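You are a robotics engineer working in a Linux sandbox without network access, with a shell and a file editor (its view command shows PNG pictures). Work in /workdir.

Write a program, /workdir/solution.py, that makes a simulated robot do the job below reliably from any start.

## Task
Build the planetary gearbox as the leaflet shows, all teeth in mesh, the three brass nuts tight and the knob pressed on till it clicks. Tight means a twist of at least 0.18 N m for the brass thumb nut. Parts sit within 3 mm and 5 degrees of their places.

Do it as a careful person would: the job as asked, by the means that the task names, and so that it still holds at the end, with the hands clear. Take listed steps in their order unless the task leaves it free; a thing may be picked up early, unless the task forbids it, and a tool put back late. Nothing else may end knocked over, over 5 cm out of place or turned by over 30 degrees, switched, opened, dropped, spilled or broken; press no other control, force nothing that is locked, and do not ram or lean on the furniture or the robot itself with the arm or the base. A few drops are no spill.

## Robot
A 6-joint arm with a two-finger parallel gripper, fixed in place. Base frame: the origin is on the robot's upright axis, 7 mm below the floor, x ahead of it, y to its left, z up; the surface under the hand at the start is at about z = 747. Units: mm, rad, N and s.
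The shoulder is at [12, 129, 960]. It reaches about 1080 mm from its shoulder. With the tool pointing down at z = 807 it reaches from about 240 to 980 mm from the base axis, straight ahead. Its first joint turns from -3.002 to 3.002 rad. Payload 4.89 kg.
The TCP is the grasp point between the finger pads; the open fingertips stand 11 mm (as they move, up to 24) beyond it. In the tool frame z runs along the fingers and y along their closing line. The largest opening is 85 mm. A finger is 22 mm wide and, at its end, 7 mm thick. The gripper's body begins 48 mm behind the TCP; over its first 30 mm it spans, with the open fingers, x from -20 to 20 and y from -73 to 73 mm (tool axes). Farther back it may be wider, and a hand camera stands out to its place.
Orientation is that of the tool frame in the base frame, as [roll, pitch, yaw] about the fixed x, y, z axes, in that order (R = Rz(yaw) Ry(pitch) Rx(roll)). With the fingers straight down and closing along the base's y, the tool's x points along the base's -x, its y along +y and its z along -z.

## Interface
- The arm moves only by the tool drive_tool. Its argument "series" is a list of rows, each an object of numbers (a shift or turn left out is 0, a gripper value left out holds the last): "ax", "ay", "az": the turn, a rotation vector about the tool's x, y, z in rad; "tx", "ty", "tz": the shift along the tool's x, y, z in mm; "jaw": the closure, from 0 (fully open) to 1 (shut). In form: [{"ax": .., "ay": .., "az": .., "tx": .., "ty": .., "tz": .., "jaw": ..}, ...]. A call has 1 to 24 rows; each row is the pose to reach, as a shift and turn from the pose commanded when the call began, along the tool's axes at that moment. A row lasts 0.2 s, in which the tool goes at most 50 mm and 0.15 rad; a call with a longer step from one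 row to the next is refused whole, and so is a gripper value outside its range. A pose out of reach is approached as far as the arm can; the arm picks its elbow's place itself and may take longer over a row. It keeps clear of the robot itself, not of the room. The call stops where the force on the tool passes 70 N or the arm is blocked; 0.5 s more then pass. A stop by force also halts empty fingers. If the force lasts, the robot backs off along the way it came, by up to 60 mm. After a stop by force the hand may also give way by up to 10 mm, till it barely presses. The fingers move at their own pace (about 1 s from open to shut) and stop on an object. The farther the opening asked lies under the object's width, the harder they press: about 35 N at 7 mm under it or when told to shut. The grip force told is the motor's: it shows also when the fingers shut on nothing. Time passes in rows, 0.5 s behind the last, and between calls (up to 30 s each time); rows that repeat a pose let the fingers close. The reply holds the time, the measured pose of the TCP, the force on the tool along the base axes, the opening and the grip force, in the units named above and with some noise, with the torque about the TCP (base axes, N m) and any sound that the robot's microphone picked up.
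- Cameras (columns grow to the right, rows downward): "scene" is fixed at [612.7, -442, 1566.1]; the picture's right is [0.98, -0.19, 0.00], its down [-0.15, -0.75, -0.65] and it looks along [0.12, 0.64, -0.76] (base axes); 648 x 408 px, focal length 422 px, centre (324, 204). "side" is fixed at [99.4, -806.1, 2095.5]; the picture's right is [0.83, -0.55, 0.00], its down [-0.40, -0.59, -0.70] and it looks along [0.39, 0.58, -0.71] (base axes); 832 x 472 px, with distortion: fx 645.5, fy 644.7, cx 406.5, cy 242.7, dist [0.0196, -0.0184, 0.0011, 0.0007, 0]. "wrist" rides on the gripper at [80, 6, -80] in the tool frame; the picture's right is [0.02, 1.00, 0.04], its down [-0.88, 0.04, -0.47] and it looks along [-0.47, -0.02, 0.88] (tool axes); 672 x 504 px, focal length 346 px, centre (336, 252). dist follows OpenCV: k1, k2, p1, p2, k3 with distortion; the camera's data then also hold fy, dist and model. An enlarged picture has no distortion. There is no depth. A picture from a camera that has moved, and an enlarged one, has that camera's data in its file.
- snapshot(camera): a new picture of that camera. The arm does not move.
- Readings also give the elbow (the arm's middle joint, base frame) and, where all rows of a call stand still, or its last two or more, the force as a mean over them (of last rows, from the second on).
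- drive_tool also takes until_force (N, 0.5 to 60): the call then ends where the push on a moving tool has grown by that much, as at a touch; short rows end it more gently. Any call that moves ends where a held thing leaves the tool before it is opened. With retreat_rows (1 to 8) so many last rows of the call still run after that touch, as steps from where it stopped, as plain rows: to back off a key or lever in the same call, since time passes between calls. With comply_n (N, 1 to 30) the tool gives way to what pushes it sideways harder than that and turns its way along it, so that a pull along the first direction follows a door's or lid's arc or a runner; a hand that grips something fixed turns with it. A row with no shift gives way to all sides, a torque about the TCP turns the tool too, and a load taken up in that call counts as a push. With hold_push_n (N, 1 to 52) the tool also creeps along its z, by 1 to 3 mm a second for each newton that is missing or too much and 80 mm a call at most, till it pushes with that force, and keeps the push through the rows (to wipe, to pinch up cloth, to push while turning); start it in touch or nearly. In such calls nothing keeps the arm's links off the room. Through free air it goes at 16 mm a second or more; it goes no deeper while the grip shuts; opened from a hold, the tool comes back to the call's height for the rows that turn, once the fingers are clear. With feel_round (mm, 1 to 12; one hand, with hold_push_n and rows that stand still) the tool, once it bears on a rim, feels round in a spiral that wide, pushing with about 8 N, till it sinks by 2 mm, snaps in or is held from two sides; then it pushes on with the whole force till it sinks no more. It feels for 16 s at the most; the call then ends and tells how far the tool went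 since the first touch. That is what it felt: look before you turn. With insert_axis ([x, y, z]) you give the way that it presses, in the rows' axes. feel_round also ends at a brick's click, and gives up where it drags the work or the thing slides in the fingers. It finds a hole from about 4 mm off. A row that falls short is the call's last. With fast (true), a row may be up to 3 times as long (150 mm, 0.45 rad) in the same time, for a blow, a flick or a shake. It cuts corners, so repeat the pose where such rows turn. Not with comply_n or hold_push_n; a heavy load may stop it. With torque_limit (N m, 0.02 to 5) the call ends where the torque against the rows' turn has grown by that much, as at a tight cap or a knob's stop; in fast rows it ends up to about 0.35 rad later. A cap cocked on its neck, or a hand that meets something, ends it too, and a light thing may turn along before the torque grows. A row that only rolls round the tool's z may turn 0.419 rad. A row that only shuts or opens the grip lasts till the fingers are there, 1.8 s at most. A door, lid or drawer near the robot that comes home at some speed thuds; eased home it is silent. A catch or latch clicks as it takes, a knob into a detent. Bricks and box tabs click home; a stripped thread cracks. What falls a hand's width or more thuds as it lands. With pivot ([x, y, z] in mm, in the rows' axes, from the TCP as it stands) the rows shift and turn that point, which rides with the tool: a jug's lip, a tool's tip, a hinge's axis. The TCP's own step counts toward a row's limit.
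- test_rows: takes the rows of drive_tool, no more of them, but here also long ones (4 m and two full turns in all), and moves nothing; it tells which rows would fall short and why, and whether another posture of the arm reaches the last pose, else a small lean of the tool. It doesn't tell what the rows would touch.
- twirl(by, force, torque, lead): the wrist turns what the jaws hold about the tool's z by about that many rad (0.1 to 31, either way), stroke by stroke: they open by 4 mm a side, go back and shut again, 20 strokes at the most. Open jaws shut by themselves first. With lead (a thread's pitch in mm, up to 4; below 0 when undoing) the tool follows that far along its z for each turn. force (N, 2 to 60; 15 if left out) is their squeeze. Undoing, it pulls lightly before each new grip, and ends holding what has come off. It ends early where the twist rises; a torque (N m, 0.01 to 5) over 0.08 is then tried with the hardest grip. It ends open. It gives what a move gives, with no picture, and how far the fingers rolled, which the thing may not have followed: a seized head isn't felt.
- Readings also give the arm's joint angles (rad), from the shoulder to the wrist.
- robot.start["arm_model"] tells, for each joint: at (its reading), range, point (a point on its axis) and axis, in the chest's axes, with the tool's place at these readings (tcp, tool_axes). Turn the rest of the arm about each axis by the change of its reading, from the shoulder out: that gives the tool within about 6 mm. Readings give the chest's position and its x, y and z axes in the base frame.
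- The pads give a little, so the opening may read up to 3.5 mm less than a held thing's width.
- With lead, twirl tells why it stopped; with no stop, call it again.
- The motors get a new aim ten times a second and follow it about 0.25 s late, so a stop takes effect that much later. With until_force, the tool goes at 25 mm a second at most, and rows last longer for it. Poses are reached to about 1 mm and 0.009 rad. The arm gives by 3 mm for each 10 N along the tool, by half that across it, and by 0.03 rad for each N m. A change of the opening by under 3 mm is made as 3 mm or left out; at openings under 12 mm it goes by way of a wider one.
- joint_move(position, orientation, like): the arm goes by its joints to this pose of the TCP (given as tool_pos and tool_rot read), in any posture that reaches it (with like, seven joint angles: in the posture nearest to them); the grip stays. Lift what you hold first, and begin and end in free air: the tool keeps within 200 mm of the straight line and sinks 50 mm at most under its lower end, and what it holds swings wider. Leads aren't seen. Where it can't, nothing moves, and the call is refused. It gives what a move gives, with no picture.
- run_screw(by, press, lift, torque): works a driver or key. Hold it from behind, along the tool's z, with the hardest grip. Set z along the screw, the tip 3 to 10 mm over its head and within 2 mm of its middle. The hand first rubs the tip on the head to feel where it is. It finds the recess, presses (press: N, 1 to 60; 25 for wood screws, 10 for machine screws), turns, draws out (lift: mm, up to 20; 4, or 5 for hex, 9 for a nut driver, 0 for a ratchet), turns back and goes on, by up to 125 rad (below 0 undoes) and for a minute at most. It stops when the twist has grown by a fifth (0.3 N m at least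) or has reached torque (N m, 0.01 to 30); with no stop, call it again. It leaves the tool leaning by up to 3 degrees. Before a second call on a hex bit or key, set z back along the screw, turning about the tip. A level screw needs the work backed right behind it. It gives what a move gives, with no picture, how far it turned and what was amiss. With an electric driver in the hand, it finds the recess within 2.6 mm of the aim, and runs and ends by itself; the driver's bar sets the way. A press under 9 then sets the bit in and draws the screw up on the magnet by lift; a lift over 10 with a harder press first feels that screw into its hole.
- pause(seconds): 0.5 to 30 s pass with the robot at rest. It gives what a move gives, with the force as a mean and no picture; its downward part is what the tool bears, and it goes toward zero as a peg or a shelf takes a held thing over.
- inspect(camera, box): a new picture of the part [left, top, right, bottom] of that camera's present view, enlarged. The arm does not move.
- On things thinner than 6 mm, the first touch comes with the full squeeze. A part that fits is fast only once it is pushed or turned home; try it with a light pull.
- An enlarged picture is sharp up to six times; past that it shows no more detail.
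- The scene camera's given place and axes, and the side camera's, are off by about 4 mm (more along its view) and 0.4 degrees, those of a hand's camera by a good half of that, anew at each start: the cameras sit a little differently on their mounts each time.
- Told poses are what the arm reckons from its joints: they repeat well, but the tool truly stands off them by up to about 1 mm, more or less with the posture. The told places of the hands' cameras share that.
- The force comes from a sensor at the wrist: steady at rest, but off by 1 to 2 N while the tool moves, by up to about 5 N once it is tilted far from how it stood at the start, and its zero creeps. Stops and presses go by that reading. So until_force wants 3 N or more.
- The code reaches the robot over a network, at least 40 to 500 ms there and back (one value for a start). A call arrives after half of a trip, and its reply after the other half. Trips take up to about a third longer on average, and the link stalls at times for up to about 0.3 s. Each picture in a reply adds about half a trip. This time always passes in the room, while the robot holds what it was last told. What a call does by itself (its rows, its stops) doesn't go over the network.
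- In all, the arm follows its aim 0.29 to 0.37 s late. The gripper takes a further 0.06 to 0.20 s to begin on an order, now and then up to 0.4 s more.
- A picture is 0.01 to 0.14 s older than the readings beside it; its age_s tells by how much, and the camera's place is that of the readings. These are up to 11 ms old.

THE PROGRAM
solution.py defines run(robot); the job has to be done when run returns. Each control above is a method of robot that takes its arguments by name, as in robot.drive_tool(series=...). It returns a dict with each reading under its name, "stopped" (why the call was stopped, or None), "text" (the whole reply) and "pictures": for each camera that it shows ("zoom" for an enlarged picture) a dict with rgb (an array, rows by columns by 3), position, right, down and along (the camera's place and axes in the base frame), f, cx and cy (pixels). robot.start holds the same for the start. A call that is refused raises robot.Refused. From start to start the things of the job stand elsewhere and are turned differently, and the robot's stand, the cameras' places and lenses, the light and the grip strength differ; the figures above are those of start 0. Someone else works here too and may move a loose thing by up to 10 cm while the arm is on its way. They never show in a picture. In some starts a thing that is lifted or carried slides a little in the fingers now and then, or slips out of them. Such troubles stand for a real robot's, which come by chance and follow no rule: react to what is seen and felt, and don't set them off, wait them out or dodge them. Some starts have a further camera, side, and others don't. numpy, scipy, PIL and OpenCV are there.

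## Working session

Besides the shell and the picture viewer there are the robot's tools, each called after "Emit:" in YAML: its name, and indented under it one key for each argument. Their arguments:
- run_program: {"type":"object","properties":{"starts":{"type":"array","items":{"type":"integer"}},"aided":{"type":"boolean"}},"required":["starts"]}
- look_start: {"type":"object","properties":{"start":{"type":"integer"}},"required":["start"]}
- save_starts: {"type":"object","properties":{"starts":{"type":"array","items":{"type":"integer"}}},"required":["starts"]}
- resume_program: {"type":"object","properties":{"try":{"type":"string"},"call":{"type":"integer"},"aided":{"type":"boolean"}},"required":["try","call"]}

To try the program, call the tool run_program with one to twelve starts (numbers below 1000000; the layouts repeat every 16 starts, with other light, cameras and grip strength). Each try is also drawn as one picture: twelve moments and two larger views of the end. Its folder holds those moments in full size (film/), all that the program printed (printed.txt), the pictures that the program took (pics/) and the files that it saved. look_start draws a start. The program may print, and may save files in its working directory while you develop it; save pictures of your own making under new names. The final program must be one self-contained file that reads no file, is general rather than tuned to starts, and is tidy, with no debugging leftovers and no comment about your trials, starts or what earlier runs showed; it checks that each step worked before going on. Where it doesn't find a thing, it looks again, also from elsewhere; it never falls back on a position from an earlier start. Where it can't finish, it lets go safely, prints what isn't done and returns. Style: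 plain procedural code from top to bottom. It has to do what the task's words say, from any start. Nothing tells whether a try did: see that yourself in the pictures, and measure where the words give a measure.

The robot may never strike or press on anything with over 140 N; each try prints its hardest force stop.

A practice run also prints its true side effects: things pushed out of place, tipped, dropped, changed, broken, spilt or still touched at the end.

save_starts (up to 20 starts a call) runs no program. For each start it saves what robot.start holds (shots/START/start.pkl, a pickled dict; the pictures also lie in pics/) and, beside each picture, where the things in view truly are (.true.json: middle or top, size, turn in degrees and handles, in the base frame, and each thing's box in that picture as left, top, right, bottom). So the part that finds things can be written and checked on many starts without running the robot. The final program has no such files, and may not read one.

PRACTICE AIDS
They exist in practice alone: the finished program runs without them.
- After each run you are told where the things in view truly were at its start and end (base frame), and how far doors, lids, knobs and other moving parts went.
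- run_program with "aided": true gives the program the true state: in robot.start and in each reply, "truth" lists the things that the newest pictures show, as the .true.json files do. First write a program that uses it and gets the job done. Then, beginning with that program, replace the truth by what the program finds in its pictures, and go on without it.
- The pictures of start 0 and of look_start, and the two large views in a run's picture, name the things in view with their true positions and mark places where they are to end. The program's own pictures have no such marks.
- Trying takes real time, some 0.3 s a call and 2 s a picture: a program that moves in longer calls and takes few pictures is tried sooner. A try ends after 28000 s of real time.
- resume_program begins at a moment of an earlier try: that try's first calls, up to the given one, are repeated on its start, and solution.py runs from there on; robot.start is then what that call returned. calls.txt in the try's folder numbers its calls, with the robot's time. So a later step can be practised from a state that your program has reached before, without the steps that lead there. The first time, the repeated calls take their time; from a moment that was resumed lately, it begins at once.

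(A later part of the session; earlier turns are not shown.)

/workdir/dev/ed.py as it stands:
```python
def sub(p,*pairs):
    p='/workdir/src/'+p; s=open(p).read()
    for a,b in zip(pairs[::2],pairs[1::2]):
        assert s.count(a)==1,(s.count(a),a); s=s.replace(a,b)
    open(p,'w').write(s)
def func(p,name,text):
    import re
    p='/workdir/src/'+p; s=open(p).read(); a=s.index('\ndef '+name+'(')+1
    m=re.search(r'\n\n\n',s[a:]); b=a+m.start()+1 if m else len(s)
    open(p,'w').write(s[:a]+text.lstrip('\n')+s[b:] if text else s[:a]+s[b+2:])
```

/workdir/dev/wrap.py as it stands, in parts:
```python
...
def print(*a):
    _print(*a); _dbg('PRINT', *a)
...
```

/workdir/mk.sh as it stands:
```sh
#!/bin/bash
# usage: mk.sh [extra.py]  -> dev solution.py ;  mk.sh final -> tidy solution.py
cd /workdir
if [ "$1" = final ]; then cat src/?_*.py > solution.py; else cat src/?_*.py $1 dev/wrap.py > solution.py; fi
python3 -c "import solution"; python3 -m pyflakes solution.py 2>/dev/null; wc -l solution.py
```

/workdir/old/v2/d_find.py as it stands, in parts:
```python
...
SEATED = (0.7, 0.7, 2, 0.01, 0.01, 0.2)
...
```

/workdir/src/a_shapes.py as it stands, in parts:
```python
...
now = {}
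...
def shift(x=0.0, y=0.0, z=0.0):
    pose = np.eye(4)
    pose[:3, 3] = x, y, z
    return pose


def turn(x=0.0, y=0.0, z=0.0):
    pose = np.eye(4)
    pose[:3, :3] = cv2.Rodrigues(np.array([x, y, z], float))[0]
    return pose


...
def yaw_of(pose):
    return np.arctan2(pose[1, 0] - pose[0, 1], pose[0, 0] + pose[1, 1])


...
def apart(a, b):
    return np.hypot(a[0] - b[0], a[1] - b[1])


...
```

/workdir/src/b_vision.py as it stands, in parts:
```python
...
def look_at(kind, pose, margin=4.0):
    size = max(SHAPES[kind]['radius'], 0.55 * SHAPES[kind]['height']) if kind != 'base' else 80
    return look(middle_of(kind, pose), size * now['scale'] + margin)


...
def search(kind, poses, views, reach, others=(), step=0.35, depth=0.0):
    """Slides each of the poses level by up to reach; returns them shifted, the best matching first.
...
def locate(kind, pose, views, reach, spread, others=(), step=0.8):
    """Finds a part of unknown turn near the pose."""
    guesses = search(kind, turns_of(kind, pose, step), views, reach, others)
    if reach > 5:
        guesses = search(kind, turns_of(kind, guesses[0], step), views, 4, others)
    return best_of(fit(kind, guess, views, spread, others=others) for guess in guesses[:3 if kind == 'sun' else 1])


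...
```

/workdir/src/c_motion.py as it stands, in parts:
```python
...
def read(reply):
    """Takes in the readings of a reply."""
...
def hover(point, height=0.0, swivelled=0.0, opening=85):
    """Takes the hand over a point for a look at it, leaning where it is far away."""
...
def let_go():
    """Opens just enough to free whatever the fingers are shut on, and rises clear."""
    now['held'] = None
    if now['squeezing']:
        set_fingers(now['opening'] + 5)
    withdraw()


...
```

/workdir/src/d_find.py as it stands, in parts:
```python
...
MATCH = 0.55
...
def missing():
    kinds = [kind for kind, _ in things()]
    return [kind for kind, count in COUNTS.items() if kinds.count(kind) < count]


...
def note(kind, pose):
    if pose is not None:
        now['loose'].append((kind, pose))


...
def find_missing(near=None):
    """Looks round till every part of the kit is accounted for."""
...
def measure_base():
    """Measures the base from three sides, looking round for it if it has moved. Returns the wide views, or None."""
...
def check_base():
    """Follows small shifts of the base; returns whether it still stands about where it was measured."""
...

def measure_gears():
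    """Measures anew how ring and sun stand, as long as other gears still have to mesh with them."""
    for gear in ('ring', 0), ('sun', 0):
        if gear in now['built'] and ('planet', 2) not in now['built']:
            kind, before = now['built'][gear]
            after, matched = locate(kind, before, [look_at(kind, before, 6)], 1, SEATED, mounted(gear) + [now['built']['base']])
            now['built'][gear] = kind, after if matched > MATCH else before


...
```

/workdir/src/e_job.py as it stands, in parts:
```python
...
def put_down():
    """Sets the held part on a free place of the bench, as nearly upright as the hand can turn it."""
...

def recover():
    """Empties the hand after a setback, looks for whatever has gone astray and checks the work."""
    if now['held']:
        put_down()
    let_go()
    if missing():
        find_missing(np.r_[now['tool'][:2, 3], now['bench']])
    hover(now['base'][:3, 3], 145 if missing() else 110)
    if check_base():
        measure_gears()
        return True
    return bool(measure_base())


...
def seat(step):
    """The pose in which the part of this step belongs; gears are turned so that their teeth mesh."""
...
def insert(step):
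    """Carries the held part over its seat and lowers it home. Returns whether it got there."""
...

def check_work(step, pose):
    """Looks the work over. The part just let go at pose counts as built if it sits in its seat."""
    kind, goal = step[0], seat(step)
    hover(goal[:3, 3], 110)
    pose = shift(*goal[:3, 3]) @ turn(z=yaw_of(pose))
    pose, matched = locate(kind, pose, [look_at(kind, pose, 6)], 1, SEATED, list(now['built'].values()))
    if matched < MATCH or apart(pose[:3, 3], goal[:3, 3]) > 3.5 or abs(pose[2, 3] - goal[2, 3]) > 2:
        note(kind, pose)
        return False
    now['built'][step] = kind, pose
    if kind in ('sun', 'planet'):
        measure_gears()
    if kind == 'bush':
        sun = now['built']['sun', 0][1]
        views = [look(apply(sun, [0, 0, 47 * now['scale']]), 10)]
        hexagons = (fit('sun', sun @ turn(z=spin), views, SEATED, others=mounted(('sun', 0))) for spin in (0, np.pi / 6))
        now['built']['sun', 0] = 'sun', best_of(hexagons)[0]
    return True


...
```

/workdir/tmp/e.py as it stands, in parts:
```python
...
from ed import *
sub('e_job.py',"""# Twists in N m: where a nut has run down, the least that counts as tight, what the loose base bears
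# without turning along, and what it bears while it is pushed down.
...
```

```bash
cd /workdir && python3 - <<'E'
import sys; sys.path.insert(0,'dev')
from ed import *
func('e_job.py','recover','''
def recover():
    """Empties the hand after a setback, looks for whatever has gone astray and checks the work."""
    if now['held']:
        put_down()
    let_go()
    if missing():
        find_missing(np.r_[now['tool'][:2, 3], now['bench']])
    return follow_base()
''')
sub('d_find.py','''def measure_gears():''','''def follow_base():
    """Looks at the base from above and measures it anew if it has moved. Returns whether it was found."""
    hover(now['base'][:3, 3], 145 if missing() else 110)
    if check_base():
        measure_gears()
        return True
    return bool(measure_base())


def measure_gears():''')
sub('e_job.py','''def check_work(step, pose):
    """Looks the work over. The part just let go at pose counts as built if it sits in its seat."""
    kind, goal = step[0], seat(step)
    hover(goal[:3, 3], 110)
    pose = shift(*goal[:3, 3]) @ turn(z=yaw_of(pose))
    pose, matched = locate(kind, pose, [look_at(kind, pose, 6)], 1, SEATED, list(now['built'].values()))
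    if matched < MATCH or apart(pose[:3, 3], goal[:3, 3]) > 3.5 or abs(pose[2, 3] - goal[2, 3]) > 2:
        note(kind, pose)
''','''def look_at_seat(step, yaw):
    """Measures the part at the seat of this step. Returns its pose and whether it sits in the seat."""
    kind, goal = step[0], seat(step)
    hover(goal[:3, 3], 110)
    pose = shift(*goal[:3, 3]) @ turn(z=yaw)
    pose, matched = locate(kind, pose, [look_at(kind, pose, 6)], 1, SEATED, list(now['built'].values()))
    return pose, matched > MATCH and apart(pose[:3, 3], goal[:3, 3]) < 3 and abs(pose[2, 3] - goal[2, 3]) < 2


def check_work(step, pose):
    """Looks the work over. The part just let go at pose counts as built if it sits in its seat,
    wherever the base has slid meanwhile."""
    kind, yaw = step[0], yaw_of(pose)
    pose, seated = look_at_seat(step, yaw)
    if not seated and follow_base():
        pose, seated = look_at_seat(step, yaw)
    if not seated:
        note(kind, pose)
''')
E
./mk.sh; python3 - <<'E'
import glob,re
for f in sorted(glob.glob('/workdir/runs/028_start*/trace.txt')):
    L=open(f).read().split('\n'); out=[]; cur=[]
    for l in L:
        if l.startswith('#') and 'nip<' in l:
            cur.append([float(x) for x in re.search(r'\[([^\]]*)\]',l).group(1).split(',')])
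        elif ' nip ' in l and l.startswith('>'):
            out.append('%.1f'%(((cur[-1][0]-cur[0][0])**2+(cur[-1][1]-cur[0][1])**2)**.5)); cur=[]
    print(f.split('/')[-2],out)
E
```

```text
1551 solution.py
028_start2003 ['0.6', '1.1', '0.5', '1.0', '0.8', '0.7']
028_start3010 ['0.4', '0.6', '0.6', '1.1', '0.3']
028_start3012 ['1.3', '2.3', '0.6']
028_start3013 ['0.6', '0.6', '1.1', '0.4', '0.5', '0.2', '0.4', '0.6', '0.5']
028_start3015 ['1.1', '0.3', '0.5', '0.9', '0.9', '0.4']
028_start3017 ['0.4', '0.9', '0.9', '0.8', '0.7', '1.1', '0.7', '1.0', '0.2']
028_start3018 ['0.2', '0.9', '0.1']
028_start3021 ['0.8', '1.3', '1.6']
028_start3022 ['0.5', '0.9', '0.6', '0.4', '0.8', '0.6', '0.5', '0.5']
028_start3023 ['0.2', '0.3', '0.6', '0.5', '0.6', '1.0', '0.4', '1.1', '0.7']
028_start44 ['1.0', '0.5', '1.0', '0.9', '0.9', '1.3', '0.6', '1.0', '1.9']
028_start7 ['0.3', '0.4', '0.8']
```

Emit:
run_program:
  starts: [4002,4005,1108]

```text
start 4002: the program ran to its end; ended at 1294 s after 478 calls; force stops 0; side effects: none; picture: runs/030_start4002/film.png
truly, at the start (base frame, mm): gearbox base middle [771.0, 107.0, 774.0], turned -82.0 degrees; ring gear middle [803.0, 325.0, 753.0], turned -76.0 degrees; sun gear middle [661.0, -236.0, 770.0], turned -159.0 degrees; planet gear middle [498.0, -25.0, 757.0], turned -81.0 degrees; planet gear middle [654.0, 383.0, 757.0], turned -10.0 degrees; planet gear middle [858.0, -260.0, 757.0], turned -114.0 degrees; planet carrier middle [779.0, -111.0, 750.0], turned 100.0 degrees; shaft bush middle [573.0, -31.0, 753.0], turned 117.0 degrees; brass thumb nut middle [473.0, 289.0, 754.0], turned 16.0 degrees; brass thumb nut middle [647.0, 94.0, 754.0], turned 176.0 degrees; brass thumb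 nut middle [645.0, 296.0, 754.0], turned 96.0 degrees; drive knob middle [960.0, 382.0, 759.0], turned -137.0 degrees; extruder cover middle [649.0, -366.0, 753.0], turned -61.0 degrees; extruder body middle [675.0, -542.0, 754.0], turned -82.0 degrees
truly, at the end (base frame, mm): gearbox base middle [766.0, 109.0, 774.0], turned -82.0 degrees; ring gear middle [766.0, 109.0, 770.0], turned -99.0 degrees; sun gear middle [766.0, 109.0, 787.0], turned -128.0 degrees; planet gear middle [742.0, 139.0, 774.0], turned -124.0 degrees; planet gear middle [804.0, 115.0, 774.0], turned -28.0 degrees; planet gear middle [752.0, 74.0, 774.0], turned -28.0 degrees; planet carrier middle [763.0, 100.0, 788.0], turned 158.0 degrees; shaft bush middle [766.0, 109.0, 794.0], turned 124.0 degrees; brass thumb nut middle [752.0, 74.0, 800.0], turned 144.0 degrees; brass thumb nut middle [804.0, 115.0, 800.0], turned -67.0 degrees; brass thumb nut middle [742.0, 140.0, 800.0], turned -157.0 degrees; drive knob middle [766.0, 109.0, 814.0], turned 171.0 degrees; leaflet middle [1016.0, 20.0, 889.0], turned -96.0 degrees
The gearbox is built: teeth in mesh, nuts tight, knob clicked on.

start 4005: the program ran to its end; ended at 1327 s after 475 calls; force stops 0; side effects: none; picture: runs/030_start4005/film.png
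truly, at the start (base frame, mm): gearbox base middle [676.0, 144.0, 777.0], turned -97.0 degrees; ring gear middle [646.0, 349.0, 754.0], turned -94.0 degrees; sun gear middle [583.0, -173.0, 772.0], turned -143.0 degrees; planet gear middle [805.0, 428.0, 758.0], turned 109.0 degrees; planet gear middle [454.0, 282.0, 758.0], turned 6.0 degrees; planet gear middle [486.0, 107.0, 758.0], turned 171.0 degrees; planet carrier middle [794.0, -41.0, 751.0], turned -111.0 degrees; shaft bush middle [440.0, 365.0, 754.0], turned -124.0 degrees; brass thumb nut middle [427.0, 492.0, 755.0], turned 14.0 degrees; brass thumb nut middle [491.0, 201.0, 755.0], turned 17.0 degrees; brass thumb nut middle [691.0, -203.0, 755.0], turned -121.0 degrees; drive knob middle [803.0, 105.0, 760.0], turned -65.0 degrees
truly, at the end (base frame, mm): gearbox base middle [676.0, 144.0, 777.0], turned -97.0 degrees; ring gear middle [676.0, 144.0, 773.0], turned -139.0 degrees; sun gear middle [676.0, 144.0, 791.0], turned -115.0 degrees; planet gear middle [651.0, 111.0, 776.0], turned 152.0 degrees; planet gear middle [659.0, 182.0, 776.0], turned -88.0 degrees; planet gear middle [717.0, 139.0, 776.0], turned 152.0 degrees; planet carrier middle [686.0, 143.0, 792.0], turned -97.0 degrees; shaft bush middle [675.0, 144.0, 798.0], turned -180.0 degrees; brass thumb nut middle [651.0, 111.0, 805.0], turned -102.0 degrees; brass thumb nut middle [717.0, 139.0, 805.0], turned -35.0 degrees; brass thumb nut middle [659.0, 183.0, 805.0], turned -111.0 degrees; drive knob middle [676.0, 144.0, 821.0], turned -56.0 degrees; leaflet middle [987.0, 95.0, 870.0], turned -92.0 degrees
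The gearbox is built: teeth in mesh, nuts tight, knob clicked on.

start 1108: the program ran to its end; ended at 1253 s after 396 calls; force stops 0; side effects: none; picture: runs/030_start1108/film.png
truly, at the start (base frame, mm): gearbox base middle [606.0, -26.0, 770.0], turned 165.0 degrees; ring gear middle [673.0, 227.0, 749.0], turned -87.0 degrees; sun gear middle [746.0, -384.0, 766.0], turned -7.0 degrees; planet gear middle [821.0, 119.0, 752.0], turned 90.0 degrees; planet gear middle [684.0, 358.0, 752.0], turned -95.0 degrees; planet gear middle [503.0, 256.0, 752.0], turned -136.0 degrees; planet carrier middle [720.0, -218.0, 746.0], turned -31.0 degrees; shaft bush middle [468.0, -334.0, 749.0], turned -82.0 degrees; brass thumb nut middle [605.0, 391.0, 749.0], turned 89.0 degrees; brass thumb nut middle [584.0, -139.0, 749.0], turned 73.0 degrees; brass thumb nut middle [780.0, -9.0, 749.0], turned -105.0 degrees; drive knob middle [672.0, -367.0, 755.0], turned 46.0 degrees
truly, at the end (base frame, mm): gearbox base middle [602.0, -30.0, 770.0], turned 159.0 degrees; ring gear middle [602.0, -30.0, 766.0], turned -115.0 degrees; sun gear middle [602.0, -30.0, 783.0], turned 20.0 degrees; planet gear middle [588.0, -66.0, 769.0], turned 143.0 degrees; planet gear middle [578.0, 0.0, 769.0], turned -168.0 degrees; planet gear middle [640.0, -24.0, 769.0], turned -146.0 degrees; planet carrier middle [596.0, -23.0, 784.0], turned 39.0 degrees; shaft bush middle [602.0, -30.0, 789.0], turned -29.0 degrees; brass thumb nut middle [578.0, 0.0, 796.0], turned 15.0 degrees; brass thumb nut middle [588.0, -66.0, 796.0], turned 75.0 degrees; brass thumb nut middle [640.0, -24.0, 796.0], turned -137.0 degrees; drive knob middle [602.0, -30.0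, 810.0], turned 81.0 degrees; leaflet middle [989.0, 40.0, 876.0], turned -84.0 degrees
The gearbox is built: teeth in mesh, nuts tight, knob clicked on.
```

```bash
cd /workdir; python3 dev/summ.py 030; grep -E "check_work|check_base|measure_base " runs/030_start4002/trace.txt | grep "^>" | cut -c1-150 | tail -22; grep -E "check_work|check_base|measure_base " runs/030_start1108/trace.txt | grep "^>" | cut -c1-150 | tail -14
```

```text
030_start1108 calTrue,0.953; <ri su pl pl pl ca> n3:0.240; <nu>; #220 exam nu n3:0.25; <nu> n3:0.28; <nu>; #313 check_base F; #313 insert F; #317 put_down; #320 check_base F; <bu>; #390 heard: snap; p30; <kn>; cpu 100 start 24768 wall 1377
    min {'check_base': (0.34, 'base', '[266]')}
030_start4002 calTrue,0.946; <ri su>; #94 pick None; #94 check_hold F; #104 search[]); <pl pl pl ca> n3:0.21 n6:0.269; <nu> n3:0.240; <nu> n3:0.180 n6:0.27; <nu bu>; #394 put_down; #406 DROP@travel<insert<_g; #406 insert F; #422 exam knF; #435 exam kn; #435 search[]); #439 tilted[48.91, -0.62]; #450 put_down; p30; #472 heard: snap; p45; <kn>; cpu 186 start 24768 wall 1517
    min {'check_base': (0.75, 'base', '[258]')}
030_start4005 calTrue,1.025; #44 pick None; #44 check_hold F; #55 exam riF; #58 search[]); <ri su pl pl>; #163 DROP@travel<insert<_g; #163 heard: thud; #163 insert F; #167 search[]); <pl ca> n3:0.0 n6:0.0 n12:0.13; HARD; HARD; <nu> n3:0.0 n6:0.0 n12:0.06; HARD; HARD; <nu>; #339 DROP@travel<insert<_g; #339 insert F; #349 exam nu; #349 search[]); #353 tilted[10.28, 41.11]; #364 put_down n3:0.0 n6:0.0 n12:0.07; HARD; HARD; <nu bu>; #469 heard: snap; p30; <kn>; cpu 118 start 24768 wall 1482
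    min {'check_base': (0.77, 'base', '[199]')}
> #125 t205.5 check_work (True, '[0.04, -0.22, 0.48] yaw -24.02 tilt [-0.06, 0.04]')
> #136 t223.9 check_base (True, '[771.81, 106.85, 746.39] yaw 7.94 tilt [0.0, 0.0]')
> #150 t242.8 check_work (True, '[-0.28, -0.38, 0.4] yaw -168.15 tilt [-0.02, -0.03]')
> #161 t261.8 check_base (True, '[771.81, 106.85, 746.39] yaw 7.94 tilt [0.0, 0.0]')
> #168 t274.2 check_work (True, '[0.37, -0.01, 0.5] yaw -144.04 tilt [0.07, 0.03]')
> #179 t292.8 check_base (True, '[771.81, 106.85, 746.39] yaw 7.94 tilt [0.0, 0.0]')
> #190 t307.0 check_work (True, '[0.28, 0.06, 0.34] yaw -0.05 tilt [-0.22, 0.03]')
> #201 t323.5 check_base (True, '[771.81, 106.85, 746.39] yaw 7.94 tilt [0.0, 0.0]')
> #243 t549.9 check_work (True, '[0.33, 0.94, 0.5] yaw -32.72 tilt [0.04, -0.04]')
> #254 t564.7 check_base (True, '[772.49, 107.53, 746.39] yaw 8.20 tilt [0.0, 0.0]')
> #288 t777.4 check_work (True, '[1.8, 0.81, -1.32] yaw -164.41 tilt [0.07, 0.01]')
> #299 t794.0 check_base (True, '[769.81, 108.36, 746.39] yaw 8.08 tilt [0.0, 0.0]')
> #358 t1037.3 check_base (True, '[766.6, 108.83, 746.39] yaw 7.98 tilt [0.0, 0.0]')
> #360 t1039.3 check_work (True, '[-0.0, -0.41, 0.21] yaw 98.60 tilt [0.02, 0.06]')
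> #371 t1054.3 check_base (True, '[766.6, 108.83, 746.39] yaw 7.98 tilt [0.0, 0.0]')
> #381 t1065.9 check_work (True, '[-0.34, 0.13, 0.43] yaw -0.10 tilt [-0.05, 0.02]')
> #396 t1091.8 check_base (True, '[766.6, 108.83, 746.39] yaw 7.98 tilt [0.0, 0.0]')
> #416 t1119.3 measure_base [766.43, 108.92, 746.57] yaw 7.98 tilt [0.0, 0.0]
> #437 t1226.0 check_base (True, '[766.43, 108.92, 746.57] yaw 7.98 tilt [0.0, 0.0]')
> #452 t1251.3 check_base (True, '[766.43, 108.92, 746.57] yaw 7.98 tilt [0.0, 0.0]')
> #463 t1268.1 check_base (True, '[766.43, 108.92, 746.57] yaw 7.98 tilt [0.0, 0.0]')
> #476 t1290.9 check_work (True, '[-0.08, 0.35, 0.53] yaw -119.92 tilt [-0.01, 0.09]')
> #174 t317.8 check_work (True, '[0.16, -0.19, 0.11] yaw -119.81 tilt [0.08, -0.04]')
> #185 t336.0 check_base (True, '[606.95, -26.15, 743.08] yaw -104.85 tilt [0.0, 0.0]')
> #212 t554.4 check_work (True, '[0.48, -0.67, -0.23] yaw 127.60 tilt [0.01, 0.07]')
> #229 t598.3 check_base (True, '[606.91, -26.4, 743.08] yaw -105.35 tilt [0.0, 0.0]')
> #256 t821.4 check_work (True, '[-1.36, -0.62, 0.03] yaw -22.66 tilt [0.04, -0.06]')
> #267 t840.7 check_base (True, '[606.47, -27.37, 743.08] yaw -104.61 tilt [0.0, 0.0]')
> #302 t1076.3 check_work (True, '[0.65, 0.65, -0.11] yaw -177.61 tilt [-0.09, -0.06]')
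> #313 t1095.0 check_base (False, '[606.47, -27.37, 743.08] yaw -104.61 tilt [0.0, 0.0]')
> #320 t1108.3 check_base (False, '[606.47, -27.37, 743.08] yaw -104.61 tilt [0.0, 0.0]')
> #340 t1151.4 measure_base [602.65, -30.32, 743.08] yaw -110.95 tilt [0.0, 0.0]
> #351 t1177.5 check_base (True, '[602.65, -30.32, 743.08] yaw -110.95 tilt [0.0, 0.0]')
> #366 t1198.7 check_work (True, '[0.28, -0.22, -0.01] yaw 164.91 tilt [0.05, 0.03]')
> #377 t1219.4 check_base (True, '[602.65, -30.32, 743.08] yaw -110.95 tilt [0.0, 0.0]')
> #394 t1248.7 check_work (True, '[-0.02, -0.1, 0.42] yaw 0.07 tilt [-0.0, -0.06]')
```

```bash
cd /workdir && cp -r src old/v8 && ./mk.sh final && cp solution.py old/solution_v8.py && grep -c -E "pickle|trace|_dbg|open\(" solution.py; grep -n -i -E "#.*(start [0-9]|trial|run [0-9]|earlier)" solution.py; awk 'length>130' solution.py | wc -l
```

```text
1467 solution.py
0
1
```

Emit:
run_program:
  starts: [5000,5001,5002,5003,5004,5005,5006,5007,5008,5009,5010,5011]

```text
start 5000: the program ran to its end; ended at 1141 s after 425 calls; force stops 0; side effects: none; picture: runs/031_start5000/film.png
truly, at the start (base frame, mm): gearbox base middle [700.0, 155.0, 776.0], turned -1.0 degrees; ring gear middle [678.0, 347.0, 754.0], turned -24.0 degrees; sun gear middle [806.0, 26.0, 771.0], turned -11.0 degrees; planet gear middle [417.0, -26.0, 758.0], turned 80.0 degrees; planet gear middle [837.0, 451.0, 758.0], turned 70.0 degrees; planet gear middle [831.0, -276.0, 758.0], turned 97.0 degrees; planet carrier middle [603.0, 0.0, 751.0], turned -157.0 degrees; shaft bush middle [414.0, 337.0, 754.0], turned 61.0 degrees; brass thumb nut middle [567.0, -278.0, 755.0], turned -140.0 degrees; brass thumb nut middle [732.0, -10.0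, 755.0], turned 169.0 degrees; brass thumb nut middle [534.0, 123.0, 755.0], turned -93.0 degrees; drive knob middle [969.0, 360.0, 760.0], turned 117.0 degrees
truly, at the end (base frame, mm): gearbox base middle [700.0, 155.0, 776.0], turned -1.0 degrees; ring gear middle [700.0, 155.0, 772.0], turned -27.0 degrees; sun gear middle [700.0, 155.0, 789.0], turned -15.0 degrees; planet gear middle [665.0, 137.0, 775.0], turned 124.0 degrees; planet gear middle [701.0, 195.0, 775.0], turned 124.0 degrees; planet gear middle [734.0, 135.0, 775.0], turned 75.0 degrees; planet carrier middle [691.0, 150.0, 790.0], turned 119.0 degrees; shaft bush middle [700.0, 155.0, 795.0], turned -13.0 degrees; brass thumb nut middle [733.0, 135.0, 802.0], turned 171.0 degrees; brass thumb nut middle [701.0, 194.0, 802.0], turned 134.0 degrees; brass thumb nut middle [666.0, 136.0, 802.0], turned 171.0 degrees; drive knob middle [700.0, 155.0, 817.0], turned 165.0 degrees; leaflet middle [982.0, 43.0, 879.0], turned -84.0 degrees
The gearbox is built: teeth in mesh, nuts tight, knob clicked on.

start 5001: the program ran to its end; ended at 1115 s after 420 calls; force stops 0; side effects: none; picture: runs/031_start5001/film.png
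truly, at the start (base frame, mm): gearbox base middle [811.0, 17.0, 761.0], turned -85.0 degrees; ring gear middle [608.0, 188.0, 739.0], turned -46.0 degrees; sun gear middle [615.0, -67.0, 756.0], turned -91.0 degrees; planet gear middle [787.0, -143.0, 742.0], turned -15.0 degrees; planet gear middle [760.0, 373.0, 742.0], turned 98.0 degrees; planet gear middle [807.0, 171.0, 742.0], turned 166.0 degrees; planet carrier middle [776.0, -254.0, 736.0], turned -51.0 degrees; shaft bush middle [1015.0, 272.0, 739.0], turned 45.0 degrees; brass thumb nut middle [785.0, -315.0, 740.0], turned -169.0 degrees; brass thumb nut middle [837.0, 336.0, 740.0], turned 139.0 degrees; brass thumb nut middle [668.0, -238.0, 740.0], turned -7.0 degrees; drive knob middle [879.0, -121.0, 745.0], turned -51.0 degrees
truly, at the end (base frame, mm): gearbox base middle [811.0, 17.0, 761.0], turned -85.0 degrees; ring gear middle [811.0, 17.0, 756.0], turned -68.0 degrees; sun gear middle [811.0, 18.0, 773.0], turned -99.0 degrees; planet gear middle [789.0, 49.0, 760.0], turned -56.0 degrees; planet gear middle [794.0, -18.0, 760.0], turned 136.0 degrees; planet gear middle [849.0, 21.0, 760.0], turned 160.0 degrees; planet carrier middle [821.0, 18.0, 775.0], turned -85.0 degrees; shaft bush middle [811.0, 18.0, 780.0], turned 33.0 degrees; brass thumb nut middle [794.0, -18.0, 786.0], turned -91.0 degrees; brass thumb nut middle [788.0, 49.0, 786.0], turned 120.0 degrees; brass thumb nut middle [849.0, 21.0, 786.0], turned 11.0 degrees; drive knob middle [811.0, 18.0, 801.0], turned -37.0 degrees; leaflet middle [1051.0, -28.0, 871.0], turned -95.0 degrees
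The gearbox is built: teeth in mesh, nuts tight, knob clicked on.

start 5002: the program ran to its end; ended at 1155 s after 438 calls; force stops 0; side effects: none; picture: runs/031_start5002/film.png
truly, at the start (base frame, mm): gearbox base middle [768.0, 119.0, 768.0], turned -96.0 degrees; ring gear middle [739.0, 333.0, 745.0], turned -96.0 degrees; sun gear middle [560.0, 204.0, 763.0], turned -63.0 degrees; planet gear middle [671.0, -152.0, 748.0], turned 79.0 degrees; planet gear middle [787.0, -44.0, 748.0], turned -1.0 degrees; planet gear middle [554.0, 94.0, 748.0], turned -126.0 degrees; planet carrier middle [806.0, -201.0, 741.0], turned 117.0 degrees; shaft bush middle [643.0, -22.0, 745.0], turned -161.0 degrees; brass thumb nut middle [838.0, 389.0, 745.0], turned -122.0 degrees; brass thumb nut middle [510.0, 444.0, 745.0], turned 172.0 degrees; brass thumb nut middle [776.0, 471.0, 745.0], turned 27.0 degrees; drive knob middle [602.0, 443.0, 751.0], turned -135.0 degrees
truly, at the end (base frame, mm): gearbox base middle [768.0, 119.0, 768.0], turned -96.0 degrees; ring gear middle [768.0, 119.0, 763.0], turned -139.0 degrees; sun gear middle [768.0, 119.0, 782.0], turned -84.0 degrees; planet gear middle [743.0, 85.0, 767.0], turned 127.0 degrees; planet gear middle [810.0, 114.0, 767.0], turned -16.0 degrees; planet gear middle [751.0, 158.0, 767.0], turned 153.0 degrees; planet carrier middle [762.0, 110.0, 783.0], turned 144.0 degrees; shaft bush middle [768.0, 119.0, 789.0], turned -122.0 degrees; brass thumb nut middle [810.0, 114.0, 796.0], turned 112.0 degrees; brass thumb nut middle [743.0, 85.0, 796.0], turned 38.0 degrees; brass thumb nut middle [751.0, 157.0, 796.0], turned -89.0 degrees; drive knob middle [768.0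, 119.0, 812.0], turned -144.0 degrees; leaflet middle [1004.0, 192.0, 862.0], turned -80.0 degrees
The gearbox is built: teeth in mesh, nuts tight, knob clicked on.

start 5003: the program ran to its end; ended at 1233 s after 386 calls; force stops 0; side effects: none; picture: runs/031_start5003/film.png
truly, at the start (base frame, mm): gearbox base middle [676.0, 265.0, 761.0], turned 102.0 degrees; ring gear middle [584.0, 483.0, 738.0], turned -85.0 degrees; sun gear middle [622.0, -111.0, 756.0], turned -46.0 degrees; planet gear middle [753.0, 507.0, 742.0], turned -124.0 degrees; planet gear middle [620.0, 665.0, 742.0], turned 23.0 degrees; planet gear middle [467.0, 192.0, 742.0], turned -156.0 degrees; planet carrier middle [510.0, 12.0, 734.0], turned 175.0 degrees; shaft bush middle [525.0, 103.0, 738.0], turned 138.0 degrees; brass thumb nut middle [707.0, 132.0, 739.0], turned 76.0 degrees; brass thumb nut middle [502.0, -79.0, 739.0], turned 86.0 degrees; brass thumb nut middle [504.0, 627.0, 739.0], turned -108.0 degrees; drive knob middle [484.0, 728.0, 744.0], turned -80.0 degrees
truly, at the end (base frame, mm): gearbox base middle [676.0, 265.0, 761.0], turned 102.0 degrees; ring gear middle [676.0, 265.0, 757.0], turned -104.0 degrees; sun gear middle [676.0, 265.0, 775.0], turned -3.0 degrees; planet gear middle [704.0, 233.0, 760.0], turned 155.0 degrees; planet gear middle [690.0, 304.0, 760.0], turned 60.0 degrees; planet gear middle [635.0, 256.0, 760.0], turned -157.0 degrees; planet carrier middle [683.0, 257.0, 777.0], turned -139.0 degrees; shaft bush middle [677.0, 265.0, 782.0], turned -166.0 degrees; brass thumb nut middle [635.0, 256.0, 789.0], turned -64.0 degrees; brass thumb nut middle [704.0, 233.0, 789.0], turned -61.0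 degrees; brass thumb nut middle [690.0, 304.0, 789.0], turned 67.0 degrees; drive knob middle [676.0, 265.0, 805.0], turned -123.0 degrees; leaflet middle [940.0, 231.0, 873.0], turned -85.0 degrees
The gearbox is built: teeth in mesh, nuts tight, knob clicked on.

start 5004: the program ran to its end; ended at 1121 s after 440 calls; force stops 0; side effects: none; picture: runs/031_start5004/film.png
truly, at the start (base frame, mm): gearbox base middle [848.0, 64.0, 771.0], turned -156.0 degrees; ring gear middle [791.0, 302.0, 748.0], turned -12.0 degrees; sun gear middle [718.0, -52.0, 766.0], turned -171.0 degrees; planet gear middle [700.0, 464.0, 751.0], turned 56.0 degrees; planet gear middle [1074.0, 255.0, 751.0], turned -78.0 degrees; planet gear middle [1039.0, 313.0, 751.0], turned -107.0 degrees; planet carrier middle [602.0, 142.0, 744.0], turned 131.0 degrees; shaft bush middle [834.0, -244.0, 748.0], turned 74.0 degrees; brass thumb nut middle [598.0, -169.0, 748.0], turned 70.0 degrees; brass thumb nut middle [766.0, -90.0, 748.0], turned -7.0 degrees; brass thumb nut middle [925.0, -46.0, 748.0], turned 119.0 degrees; drive knob middle [825.0, 510.0, 754.0], turned 28.0 degrees; extruder cover middle [731.0, -379.0, 747.0], turned -54.0 degrees; extruder body middle [771.0, -473.0, 747.0], turned -92.0 degrees
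truly, at the end (base frame, mm): gearbox base middle [848.0, 64.0, 771.0], turned -156.0 degrees; ring gear middle [848.0, 64.0, 766.0], turned -30.0 degrees; sun gear middle [848.0, 64.0, 784.0], turned -160.0 degrees; planet gear middle [807.0, 68.0, 770.0], turned 9.0 degrees; planet gear middle [865.0, 26.0, 770.0], turned -158.0 degrees; planet gear middle [873.0, 97.0, 770.0], turned -87.0 degrees; planet carrier middle [853.0, 55.0, 786.0], turned -156.0 degrees; shaft bush middle [848.0, 64.0, 791.0], turned 142.0 degrees; brass thumb nut middle [806.0, 68.0, 798.0], turned -97.0 degrees; brass thumb nut middle [872.0, 97.0, 798.0], turned 169.0 degrees; brass thumb nut middle [865.0, 26.0, 798.0], turned -100.0 degrees; drive knob middle [848.0, 64.0, 814.0], turned 20.0 degrees; leaflet middle [1100.0, -8.0, 865.0], turned -94.0 degrees
The gearbox is built: teeth in mesh, nuts tight, knob clicked on.

start 5005: the program ran to its end; ended at 1168 s after 407 calls; force stops 0; side effects: none; picture: runs/031_start5005/film.png
truly, at the start (base frame, mm): gearbox base middle [733.0, 172.0, 764.0], turned 152.0 degrees; ring gear middle [705.0, 563.0, 742.0], turned 53.0 degrees; sun gear middle [523.0, 232.0, 760.0], turned -170.0 degrees; planet gear middle [713.0, -234.0, 746.0], turned 140.0 degrees; planet gear middle [691.0, -29.0, 746.0], turned 81.0 degrees; planet gear middle [946.0, 574.0, 746.0], turned 59.0 degrees; planet carrier middle [794.0, -81.0, 739.0], turned -118.0 degrees; shaft bush middle [441.0, 310.0, 742.0], turned -122.0 degrees; brass thumb nut middle [738.0, 403.0, 743.0], turned -149.0 degrees; brass thumb nut middle [863.0, 12.0, 743.0], turned -13.0 degrees; brass thumb nut middle [818.0, 416.0, 743.0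], turned -67.0 degrees; drive knob middle [578.0, -148.0, 748.0], turned 120.0 degrees; leaflet middle [1025.0, 199.0, 862.0], turned -95.0 degrees
truly, at the end (base frame, mm): gearbox base middle [733.0, 172.0, 764.0], turned 152.0 degrees; ring gear middle [733.0, 172.0, 760.0], turned 8.0 degrees; sun gear middle [733.0, 172.0, 777.0], turned -170.0 degrees; planet gear middle [772.0, 174.0, 763.0], turned 164.0 degrees; planet gear middle [714.0, 138.0, 763.0], turned 140.0 degrees; planet gear middle [712.0, 205.0, 763.0], turned -28.0 degrees; planet carrier middle [743.0, 172.0, 778.0], turned -88.0 degrees; shaft bush middle [733.0, 172.0, 784.0], turned -165.0 degrees; brass thumb nut middle [772.0, 174.0, 790.0], turned -85.0 degrees; brass thumb nut middle [714.0, 137.0, 790.0], turned 74.0 degrees; brass thumb nut middle [712.0, 206.0, 790.0], turned -34.0 degrees; drive knob middle [733.0, 172.0, 805.0], turned 130.0 degrees; leaflet middle [1025.0, 199.0, 862.0], turned -95.0 degrees
The gearbox is built: teeth in mesh, nuts tight, knob clicked on.

start 5006: the program ran to its end; ended at 1074 s after 417 calls; force stops 0; side effects: none; picture: runs/031_start5006/film.png
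truly, at the start (base frame, mm): gearbox base middle [680.0, 28.0, 766.0], turned -76.0 degrees; ring gear middle [579.0, 235.0, 744.0], turned -81.0 degrees; sun gear middle [527.0, -7.0, 762.0], turned 143.0 degrees; planet gear middle [635.0, 433.0, 747.0], turned -14.0 degrees; planet gear middle [515.0, -111.0, 747.0], turned 175.0 degrees; planet gear middle [576.0, 380.0, 747.0], turned -65.0 degrees; planet carrier middle [641.0, -287.0, 740.0], turned 122.0 degrees; shaft bush middle [749.0, -195.0, 744.0], turned 19.0 degrees; brass thumb nut middle [516.0, 373.0, 744.0], turned -80.0 degrees; brass thumb nut middle [868.0, 242.0, 744.0], turned -165.0 degrees; brass thumb nut middle [459.0, -149.0, 744.0], turned 34.0 degrees; drive knob middle [464.0, -259.0, 750.0], turned 0.0 degrees
truly, at the end (base frame, mm): gearbox base middle [680.0, 28.0, 766.0], turned -76.0 degrees; ring gear middle [680.0, 28.0, 762.0], turned -100.0 degrees; sun gear middle [680.0, 28.0, 780.0], turned 146.0 degrees; planet gear middle [669.0, -11.0, 765.0], turned 5.0 degrees; planet gear middle [720.0, 38.0, 765.0], turned -163.0 degrees; planet gear middle [652.0, 57.0, 765.0], turned -139.0 degrees; planet carrier middle [678.0, 18.0, 781.0], turned 164.0 degrees; shaft bush middle [680.0, 28.0, 787.0], turned 45.0 degrees; brass thumb nut middle [669.0, -11.0, 793.0], turned -114.0 degrees; brass thumb nut middle [652.0, 57.0, 793.0], turned 136.0 degrees; brass thumb nut middle [720.0, 38.0, 793.0], turned 25.0 degrees; drive knob middle [680.0, 28.0, 809.0], turned 86.0 degrees; leaflet middle [943.0, -68.0, 866.0], turned -80.0 degrees
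The gearbox is built: teeth in mesh, nuts tight, knob clicked on.

start 5007: the program ran to its end; ended at 1163 s after 391 calls; force stops 0; side effects: none; picture: runs/031_start5007/film.png
truly, at the start (base frame, mm): gearbox base middle [773.0, 65.0, 766.0], turned -164.0 degrees; ring gear middle [767.0, 244.0, 746.0], turned -78.0 degrees; sun gear middle [618.0, 38.0, 762.0], turned -51.0 degrees; planet gear middle [701.0, -229.0, 749.0], turned -116.0 degrees; planet gear middle [784.0, 498.0, 749.0], turned 78.0 degrees; planet gear middle [712.0, -366.0, 749.0], turned -119.0 degrees; planet carrier middle [841.0, -312.0, 742.0], turned 128.0 degrees; shaft bush middle [711.0, -117.0, 746.0], turned 95.0 degrees; brass thumb nut middle [809.0, -118.0, 746.0], turned 139.0 degrees; brass thumb nut middle [569.0, 348.0, 746.0], turned 25.0 degrees; brass thumb nut middle [859.0, 278.0, 746.0], turned -115.0 degrees; drive knob middle [544.0, 257.0, 751.0], turned 80.0 degrees
truly, at the end (base frame, mm): gearbox base middle [773.0, 65.0, 766.0], turned -164.0 degrees; ring gear middle [773.0, 65.0, 762.0], turned -91.0 degrees; sun gear middle [773.0, 65.0, 779.0], turned -43.0 degrees; planet gear middle [784.0, 28.0, 766.0], turned -146.0 degrees; planet gear middle [800.0, 93.0, 766.0], turned 70.0 degrees; planet gear middle [736.0, 74.0, 766.0], turned -98.0 degrees; planet carrier middle [776.0, 56.0, 780.0], turned -164.0 degrees; shaft bush middle [773.0, 65.0, 785.0], turned 158.0 degrees; brass thumb nut middle [784.0, 29.0, 791.0], turned -84.0 degrees; brass thumb nut middle [736.0, 74.0, 791.0], turned 132.0 degrees; brass thumb nut middle [799.0, 92.0, 791.0], turned 28.0 degrees; drive knob middle [773.0, 65.0,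 806.0], turned 77.0 degrees; leaflet middle [1056.0, 78.0, 882.0], turned -95.0 degrees
The gearbox is built: teeth in mesh, nuts tight, knob clicked on.

start 5008: the program ran to its end; ended at 1215 s after 481 calls; force stops 0; side effects: none; picture: runs/031_start5008/film.png
truly, at the start (base frame, mm): gearbox base middle [782.0, 184.0, 775.0], turned -166.0 degrees; ring gear middle [716.0, 368.0, 754.0], turned -80.0 degrees; sun gear middle [867.0, -109.0, 771.0], turned 48.0 degrees; planet gear middle [900.0, 481.0, 757.0], turned 95.0 degrees; planet gear middle [601.0, 541.0, 757.0], turned 101.0 degrees; planet gear middle [778.0, 509.0, 757.0], turned 169.0 degrees; planet carrier middle [900.0, 30.0, 751.0], turned 165.0 degrees; shaft bush middle [718.0, -134.0, 754.0], turned 102.0 degrees; brass thumb nut middle [775.0, 581.0, 754.0], turned 39.0 degrees; brass thumb nut middle [663.0, 91.0, 754.0], turned -145.0 degrees; brass thumb nut middle [867.0, -185.0, 754.0], turned 35.0 degrees; drive knob middle [707.0, 0.0, 760.0], turned 141.0 degrees
truly, at the end (base frame, mm): gearbox base middle [781.0, 184.0, 775.0], turned -166.0 degrees; ring gear middle [782.0, 184.0, 771.0], turned -93.0 degrees; sun gear middle [781.0, 184.0, 788.0], turned 74.0 degrees; planet gear middle [791.0, 147.0, 774.0], turned 165.0 degrees; planet gear middle [745.0, 195.0, 774.0], turned 20.0 degrees; planet gear middle [808.0, 211.0, 774.0], turned -171.0 degrees; planet carrier middle [784.0, 175.0, 789.0], turned -166.0 degrees; shaft bush middle [781.0, 184.0, 794.0], turned 159.0 degrees; brass thumb nut middle [745.0, 194.0, 800.0], turned 159.0 degrees; brass thumb nut middle [791.0, 147.0, 800.0], turned 8.0 degrees; brass thumb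 nut middle [809.0, 210.0, 800.0], turned -141.0 degrees; drive knob middle [781.0, 184.0, 815.0], turned 134.0 degrees; leaflet middle [1104.0, 212.0, 872.0], turned -77.0 degrees
The gearbox is built: teeth in mesh, nuts tight, knob clicked on.

start 5009: the program ran to its end; ended at 1092 s after 425 calls; force stops 0; side effects: none; picture: runs/031_start5009/film.png
truly, at the start (base frame, mm): gearbox base middle [812.0, 226.0, 777.0], turned 11.0 degrees; ring gear middle [742.0, 509.0, 753.0], turned -164.0 degrees; sun gear middle [951.0, 53.0, 772.0], turned -87.0 degrees; planet gear middle [635.0, 400.0, 757.0], turned -46.0 degrees; planet gear middle [928.0, 552.0, 757.0], turned -45.0 degrees; planet gear middle [645.0, -48.0, 757.0], turned 180.0 degrees; planet carrier middle [960.0, -116.0, 749.0], turned 17.0 degrees; shaft bush middle [823.0, 649.0, 753.0], turned -8.0 degrees; brass thumb nut middle [862.0, 13.0, 753.0], turned 26.0 degrees; brass thumb nut middle [827.0, -84.0, 753.0], turned 166.0 degrees; brass thumb nut middle [634.0, 529.0, 753.0], turned -141.0 degrees; drive knob middle [578.0, 298.0, 759.0], turned 68.0 degrees
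truly, at the end (base frame, mm): gearbox base middle [812.0, 226.0, 777.0], turned 11.0 degrees; ring gear middle [812.0, 226.0, 772.0], turned -159.0 degrees; sun gear middle [812.0, 226.0, 791.0], turned -68.0 degrees; planet gear middle [804.0, 269.0, 776.0], turned 20.0 degrees; planet gear middle [853.0, 212.0, 776.0], turned -100.0 degrees; planet gear middle [780.0, 198.0, 776.0], turned -148.0 degrees; planet carrier middle [822.0, 223.0, 792.0], turned -109.0 degrees; shaft bush middle [812.0, 226.0, 798.0], turned -72.0 degrees; brass thumb nut middle [804.0, 269.0, 805.0], turned -90.0 degrees; brass thumb nut middle [779.0, 198.0, 805.0], turned 48.0 degrees; brass thumb nut middle [853.0, 212.0, 805.0], turned 48.0 degrees; drive knob middle [812.0, 226.0, 822.0], turned 52.0 degrees; leaflet middle [1108.0, 173.0, 870.0], turned -88.0 degrees
The gearbox is built: teeth in mesh, nuts tight, knob clicked on.

start 5010: the program ran to its end; ended at 1151 s after 428 calls; force stops 0; side effects: none; picture: runs/031_start5010/film.png
truly, at the start (base frame, mm): gearbox base middle [771.0, 107.0, 774.0], turned -82.0 degrees; ring gear middle [803.0, 325.0, 753.0], turned -76.0 degrees; sun gear middle [661.0, -236.0, 770.0], turned -159.0 degrees; planet gear middle [498.0, -25.0, 757.0], turned -81.0 degrees; planet gear middle [654.0, 383.0, 757.0], turned -10.0 degrees; planet gear middle [858.0, -260.0, 757.0], turned -114.0 degrees; planet carrier middle [779.0, -111.0, 750.0], turned 100.0 degrees; shaft bush middle [573.0, -31.0, 753.0], turned 117.0 degrees; brass thumb nut middle [473.0, 289.0, 754.0], turned 16.0 degrees; brass thumb nut middle [647.0, 94.0, 754.0], turned 176.0 degrees; brass thumb nut middle [645.0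, 296.0, 754.0], turned 96.0 degrees; drive knob middle [960.0, 382.0, 759.0], turned -137.0 degrees
truly, at the end (base frame, mm): gearbox base middle [771.0, 107.0, 774.0], turned -82.0 degrees; ring gear middle [771.0, 107.0, 770.0], turned -99.0 degrees; sun gear middle [771.0, 107.0, 787.0], turned -127.0 degrees; planet gear middle [747.0, 137.0, 774.0], turned -123.0 degrees; planet gear middle [809.0, 112.0, 774.0], turned -28.0 degrees; planet gear middle [757.0, 71.0, 774.0], turned -28.0 degrees; planet carrier middle [767.0, 98.0, 788.0], turned 158.0 degrees; shaft bush middle [771.0, 107.0, 794.0], turned 126.0 degrees; brass thumb nut middle [757.0, 72.0, 800.0], turned 154.0 degrees; brass thumb nut middle [809.0, 113.0, 800.0], turned -58.0 degrees; brass thumb nut middle [747.0, 137.0, 800.0], turned -157.0 degrees; drive knob middle [771.0, 107.0, 814.0], turned 172.0 degrees; leaflet middle [1016.0, 20.0, 889.0], turned -96.0 degrees
The gearbox is built: teeth in mesh, nuts tight, knob clicked on.

start 5011: the program ran to its end; ended at 1266 s after 400 calls; force stops 0; side effects: none; picture: runs/031_start5011/film.png
truly, at the start (base frame, mm): gearbox base middle [631.0, 152.0, 767.0], turned -178.0 degrees; ring gear middle [675.0, 367.0, 747.0], turned -81.0 degrees; sun gear middle [792.0, 246.0, 763.0], turned 36.0 degrees; planet gear middle [472.0, -152.0, 750.0], turned 71.0 degrees; planet gear middle [680.0, 519.0, 750.0], turned 110.0 degrees; planet gear middle [775.0, 508.0, 750.0], turned -61.0 degrees; planet carrier middle [743.0, -30.0, 744.0], turned -146.0 degrees; shaft bush middle [658.0, -33.0, 747.0], turned -64.0 degrees; brass thumb nut middle [748.0, -238.0, 747.0], turned -95.0 degrees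; brass thumb nut middle [854.0, 465.0, 747.0], turned 41.0 degrees; brass thumb nut middle [850.0, 162.0, 747.0], turned 132.0 degrees; drive knob middle [480.0, 40.0, 752.0], turned -131.0 degrees
truly, at the end (base frame, mm): gearbox base middle [631.0, 152.0, 767.0], turned -178.0 degrees; ring gear middle [631.0, 152.0, 763.0], turned -98.0 degrees; sun gear middle [632.0, 152.0, 780.0], turned 37.0 degrees; planet gear middle [633.0, 114.0, 767.0], turned 172.0 degrees; planet gear middle [664.0, 172.0, 767.0], turned 100.0 degrees; planet gear middle [599.0, 169.0, 767.0], turned -116.0 degrees; planet carrier middle [640.0, 156.0, 781.0], turned -58.0 degrees; shaft bush middle [632.0, 152.0, 786.0], turned -34.0 degrees; brass thumb nut middle [598.0, 169.0, 792.0], turned -12.0 degrees; brass thumb nut middle [663.0, 172.0, 792.0], turned 89.0 degrees; brass thumb nut middle [633.0, 114.0, 792.0], turned -132.0 degrees; drive knob middle [632.0, 152.0, 807.0], turned -84.0 degrees; leaflet middle [1023.0, 50.0, 880.0], turned -89.0 degrees
The gearbox is built: teeth in mesh, nuts tight, knob clicked on.
```

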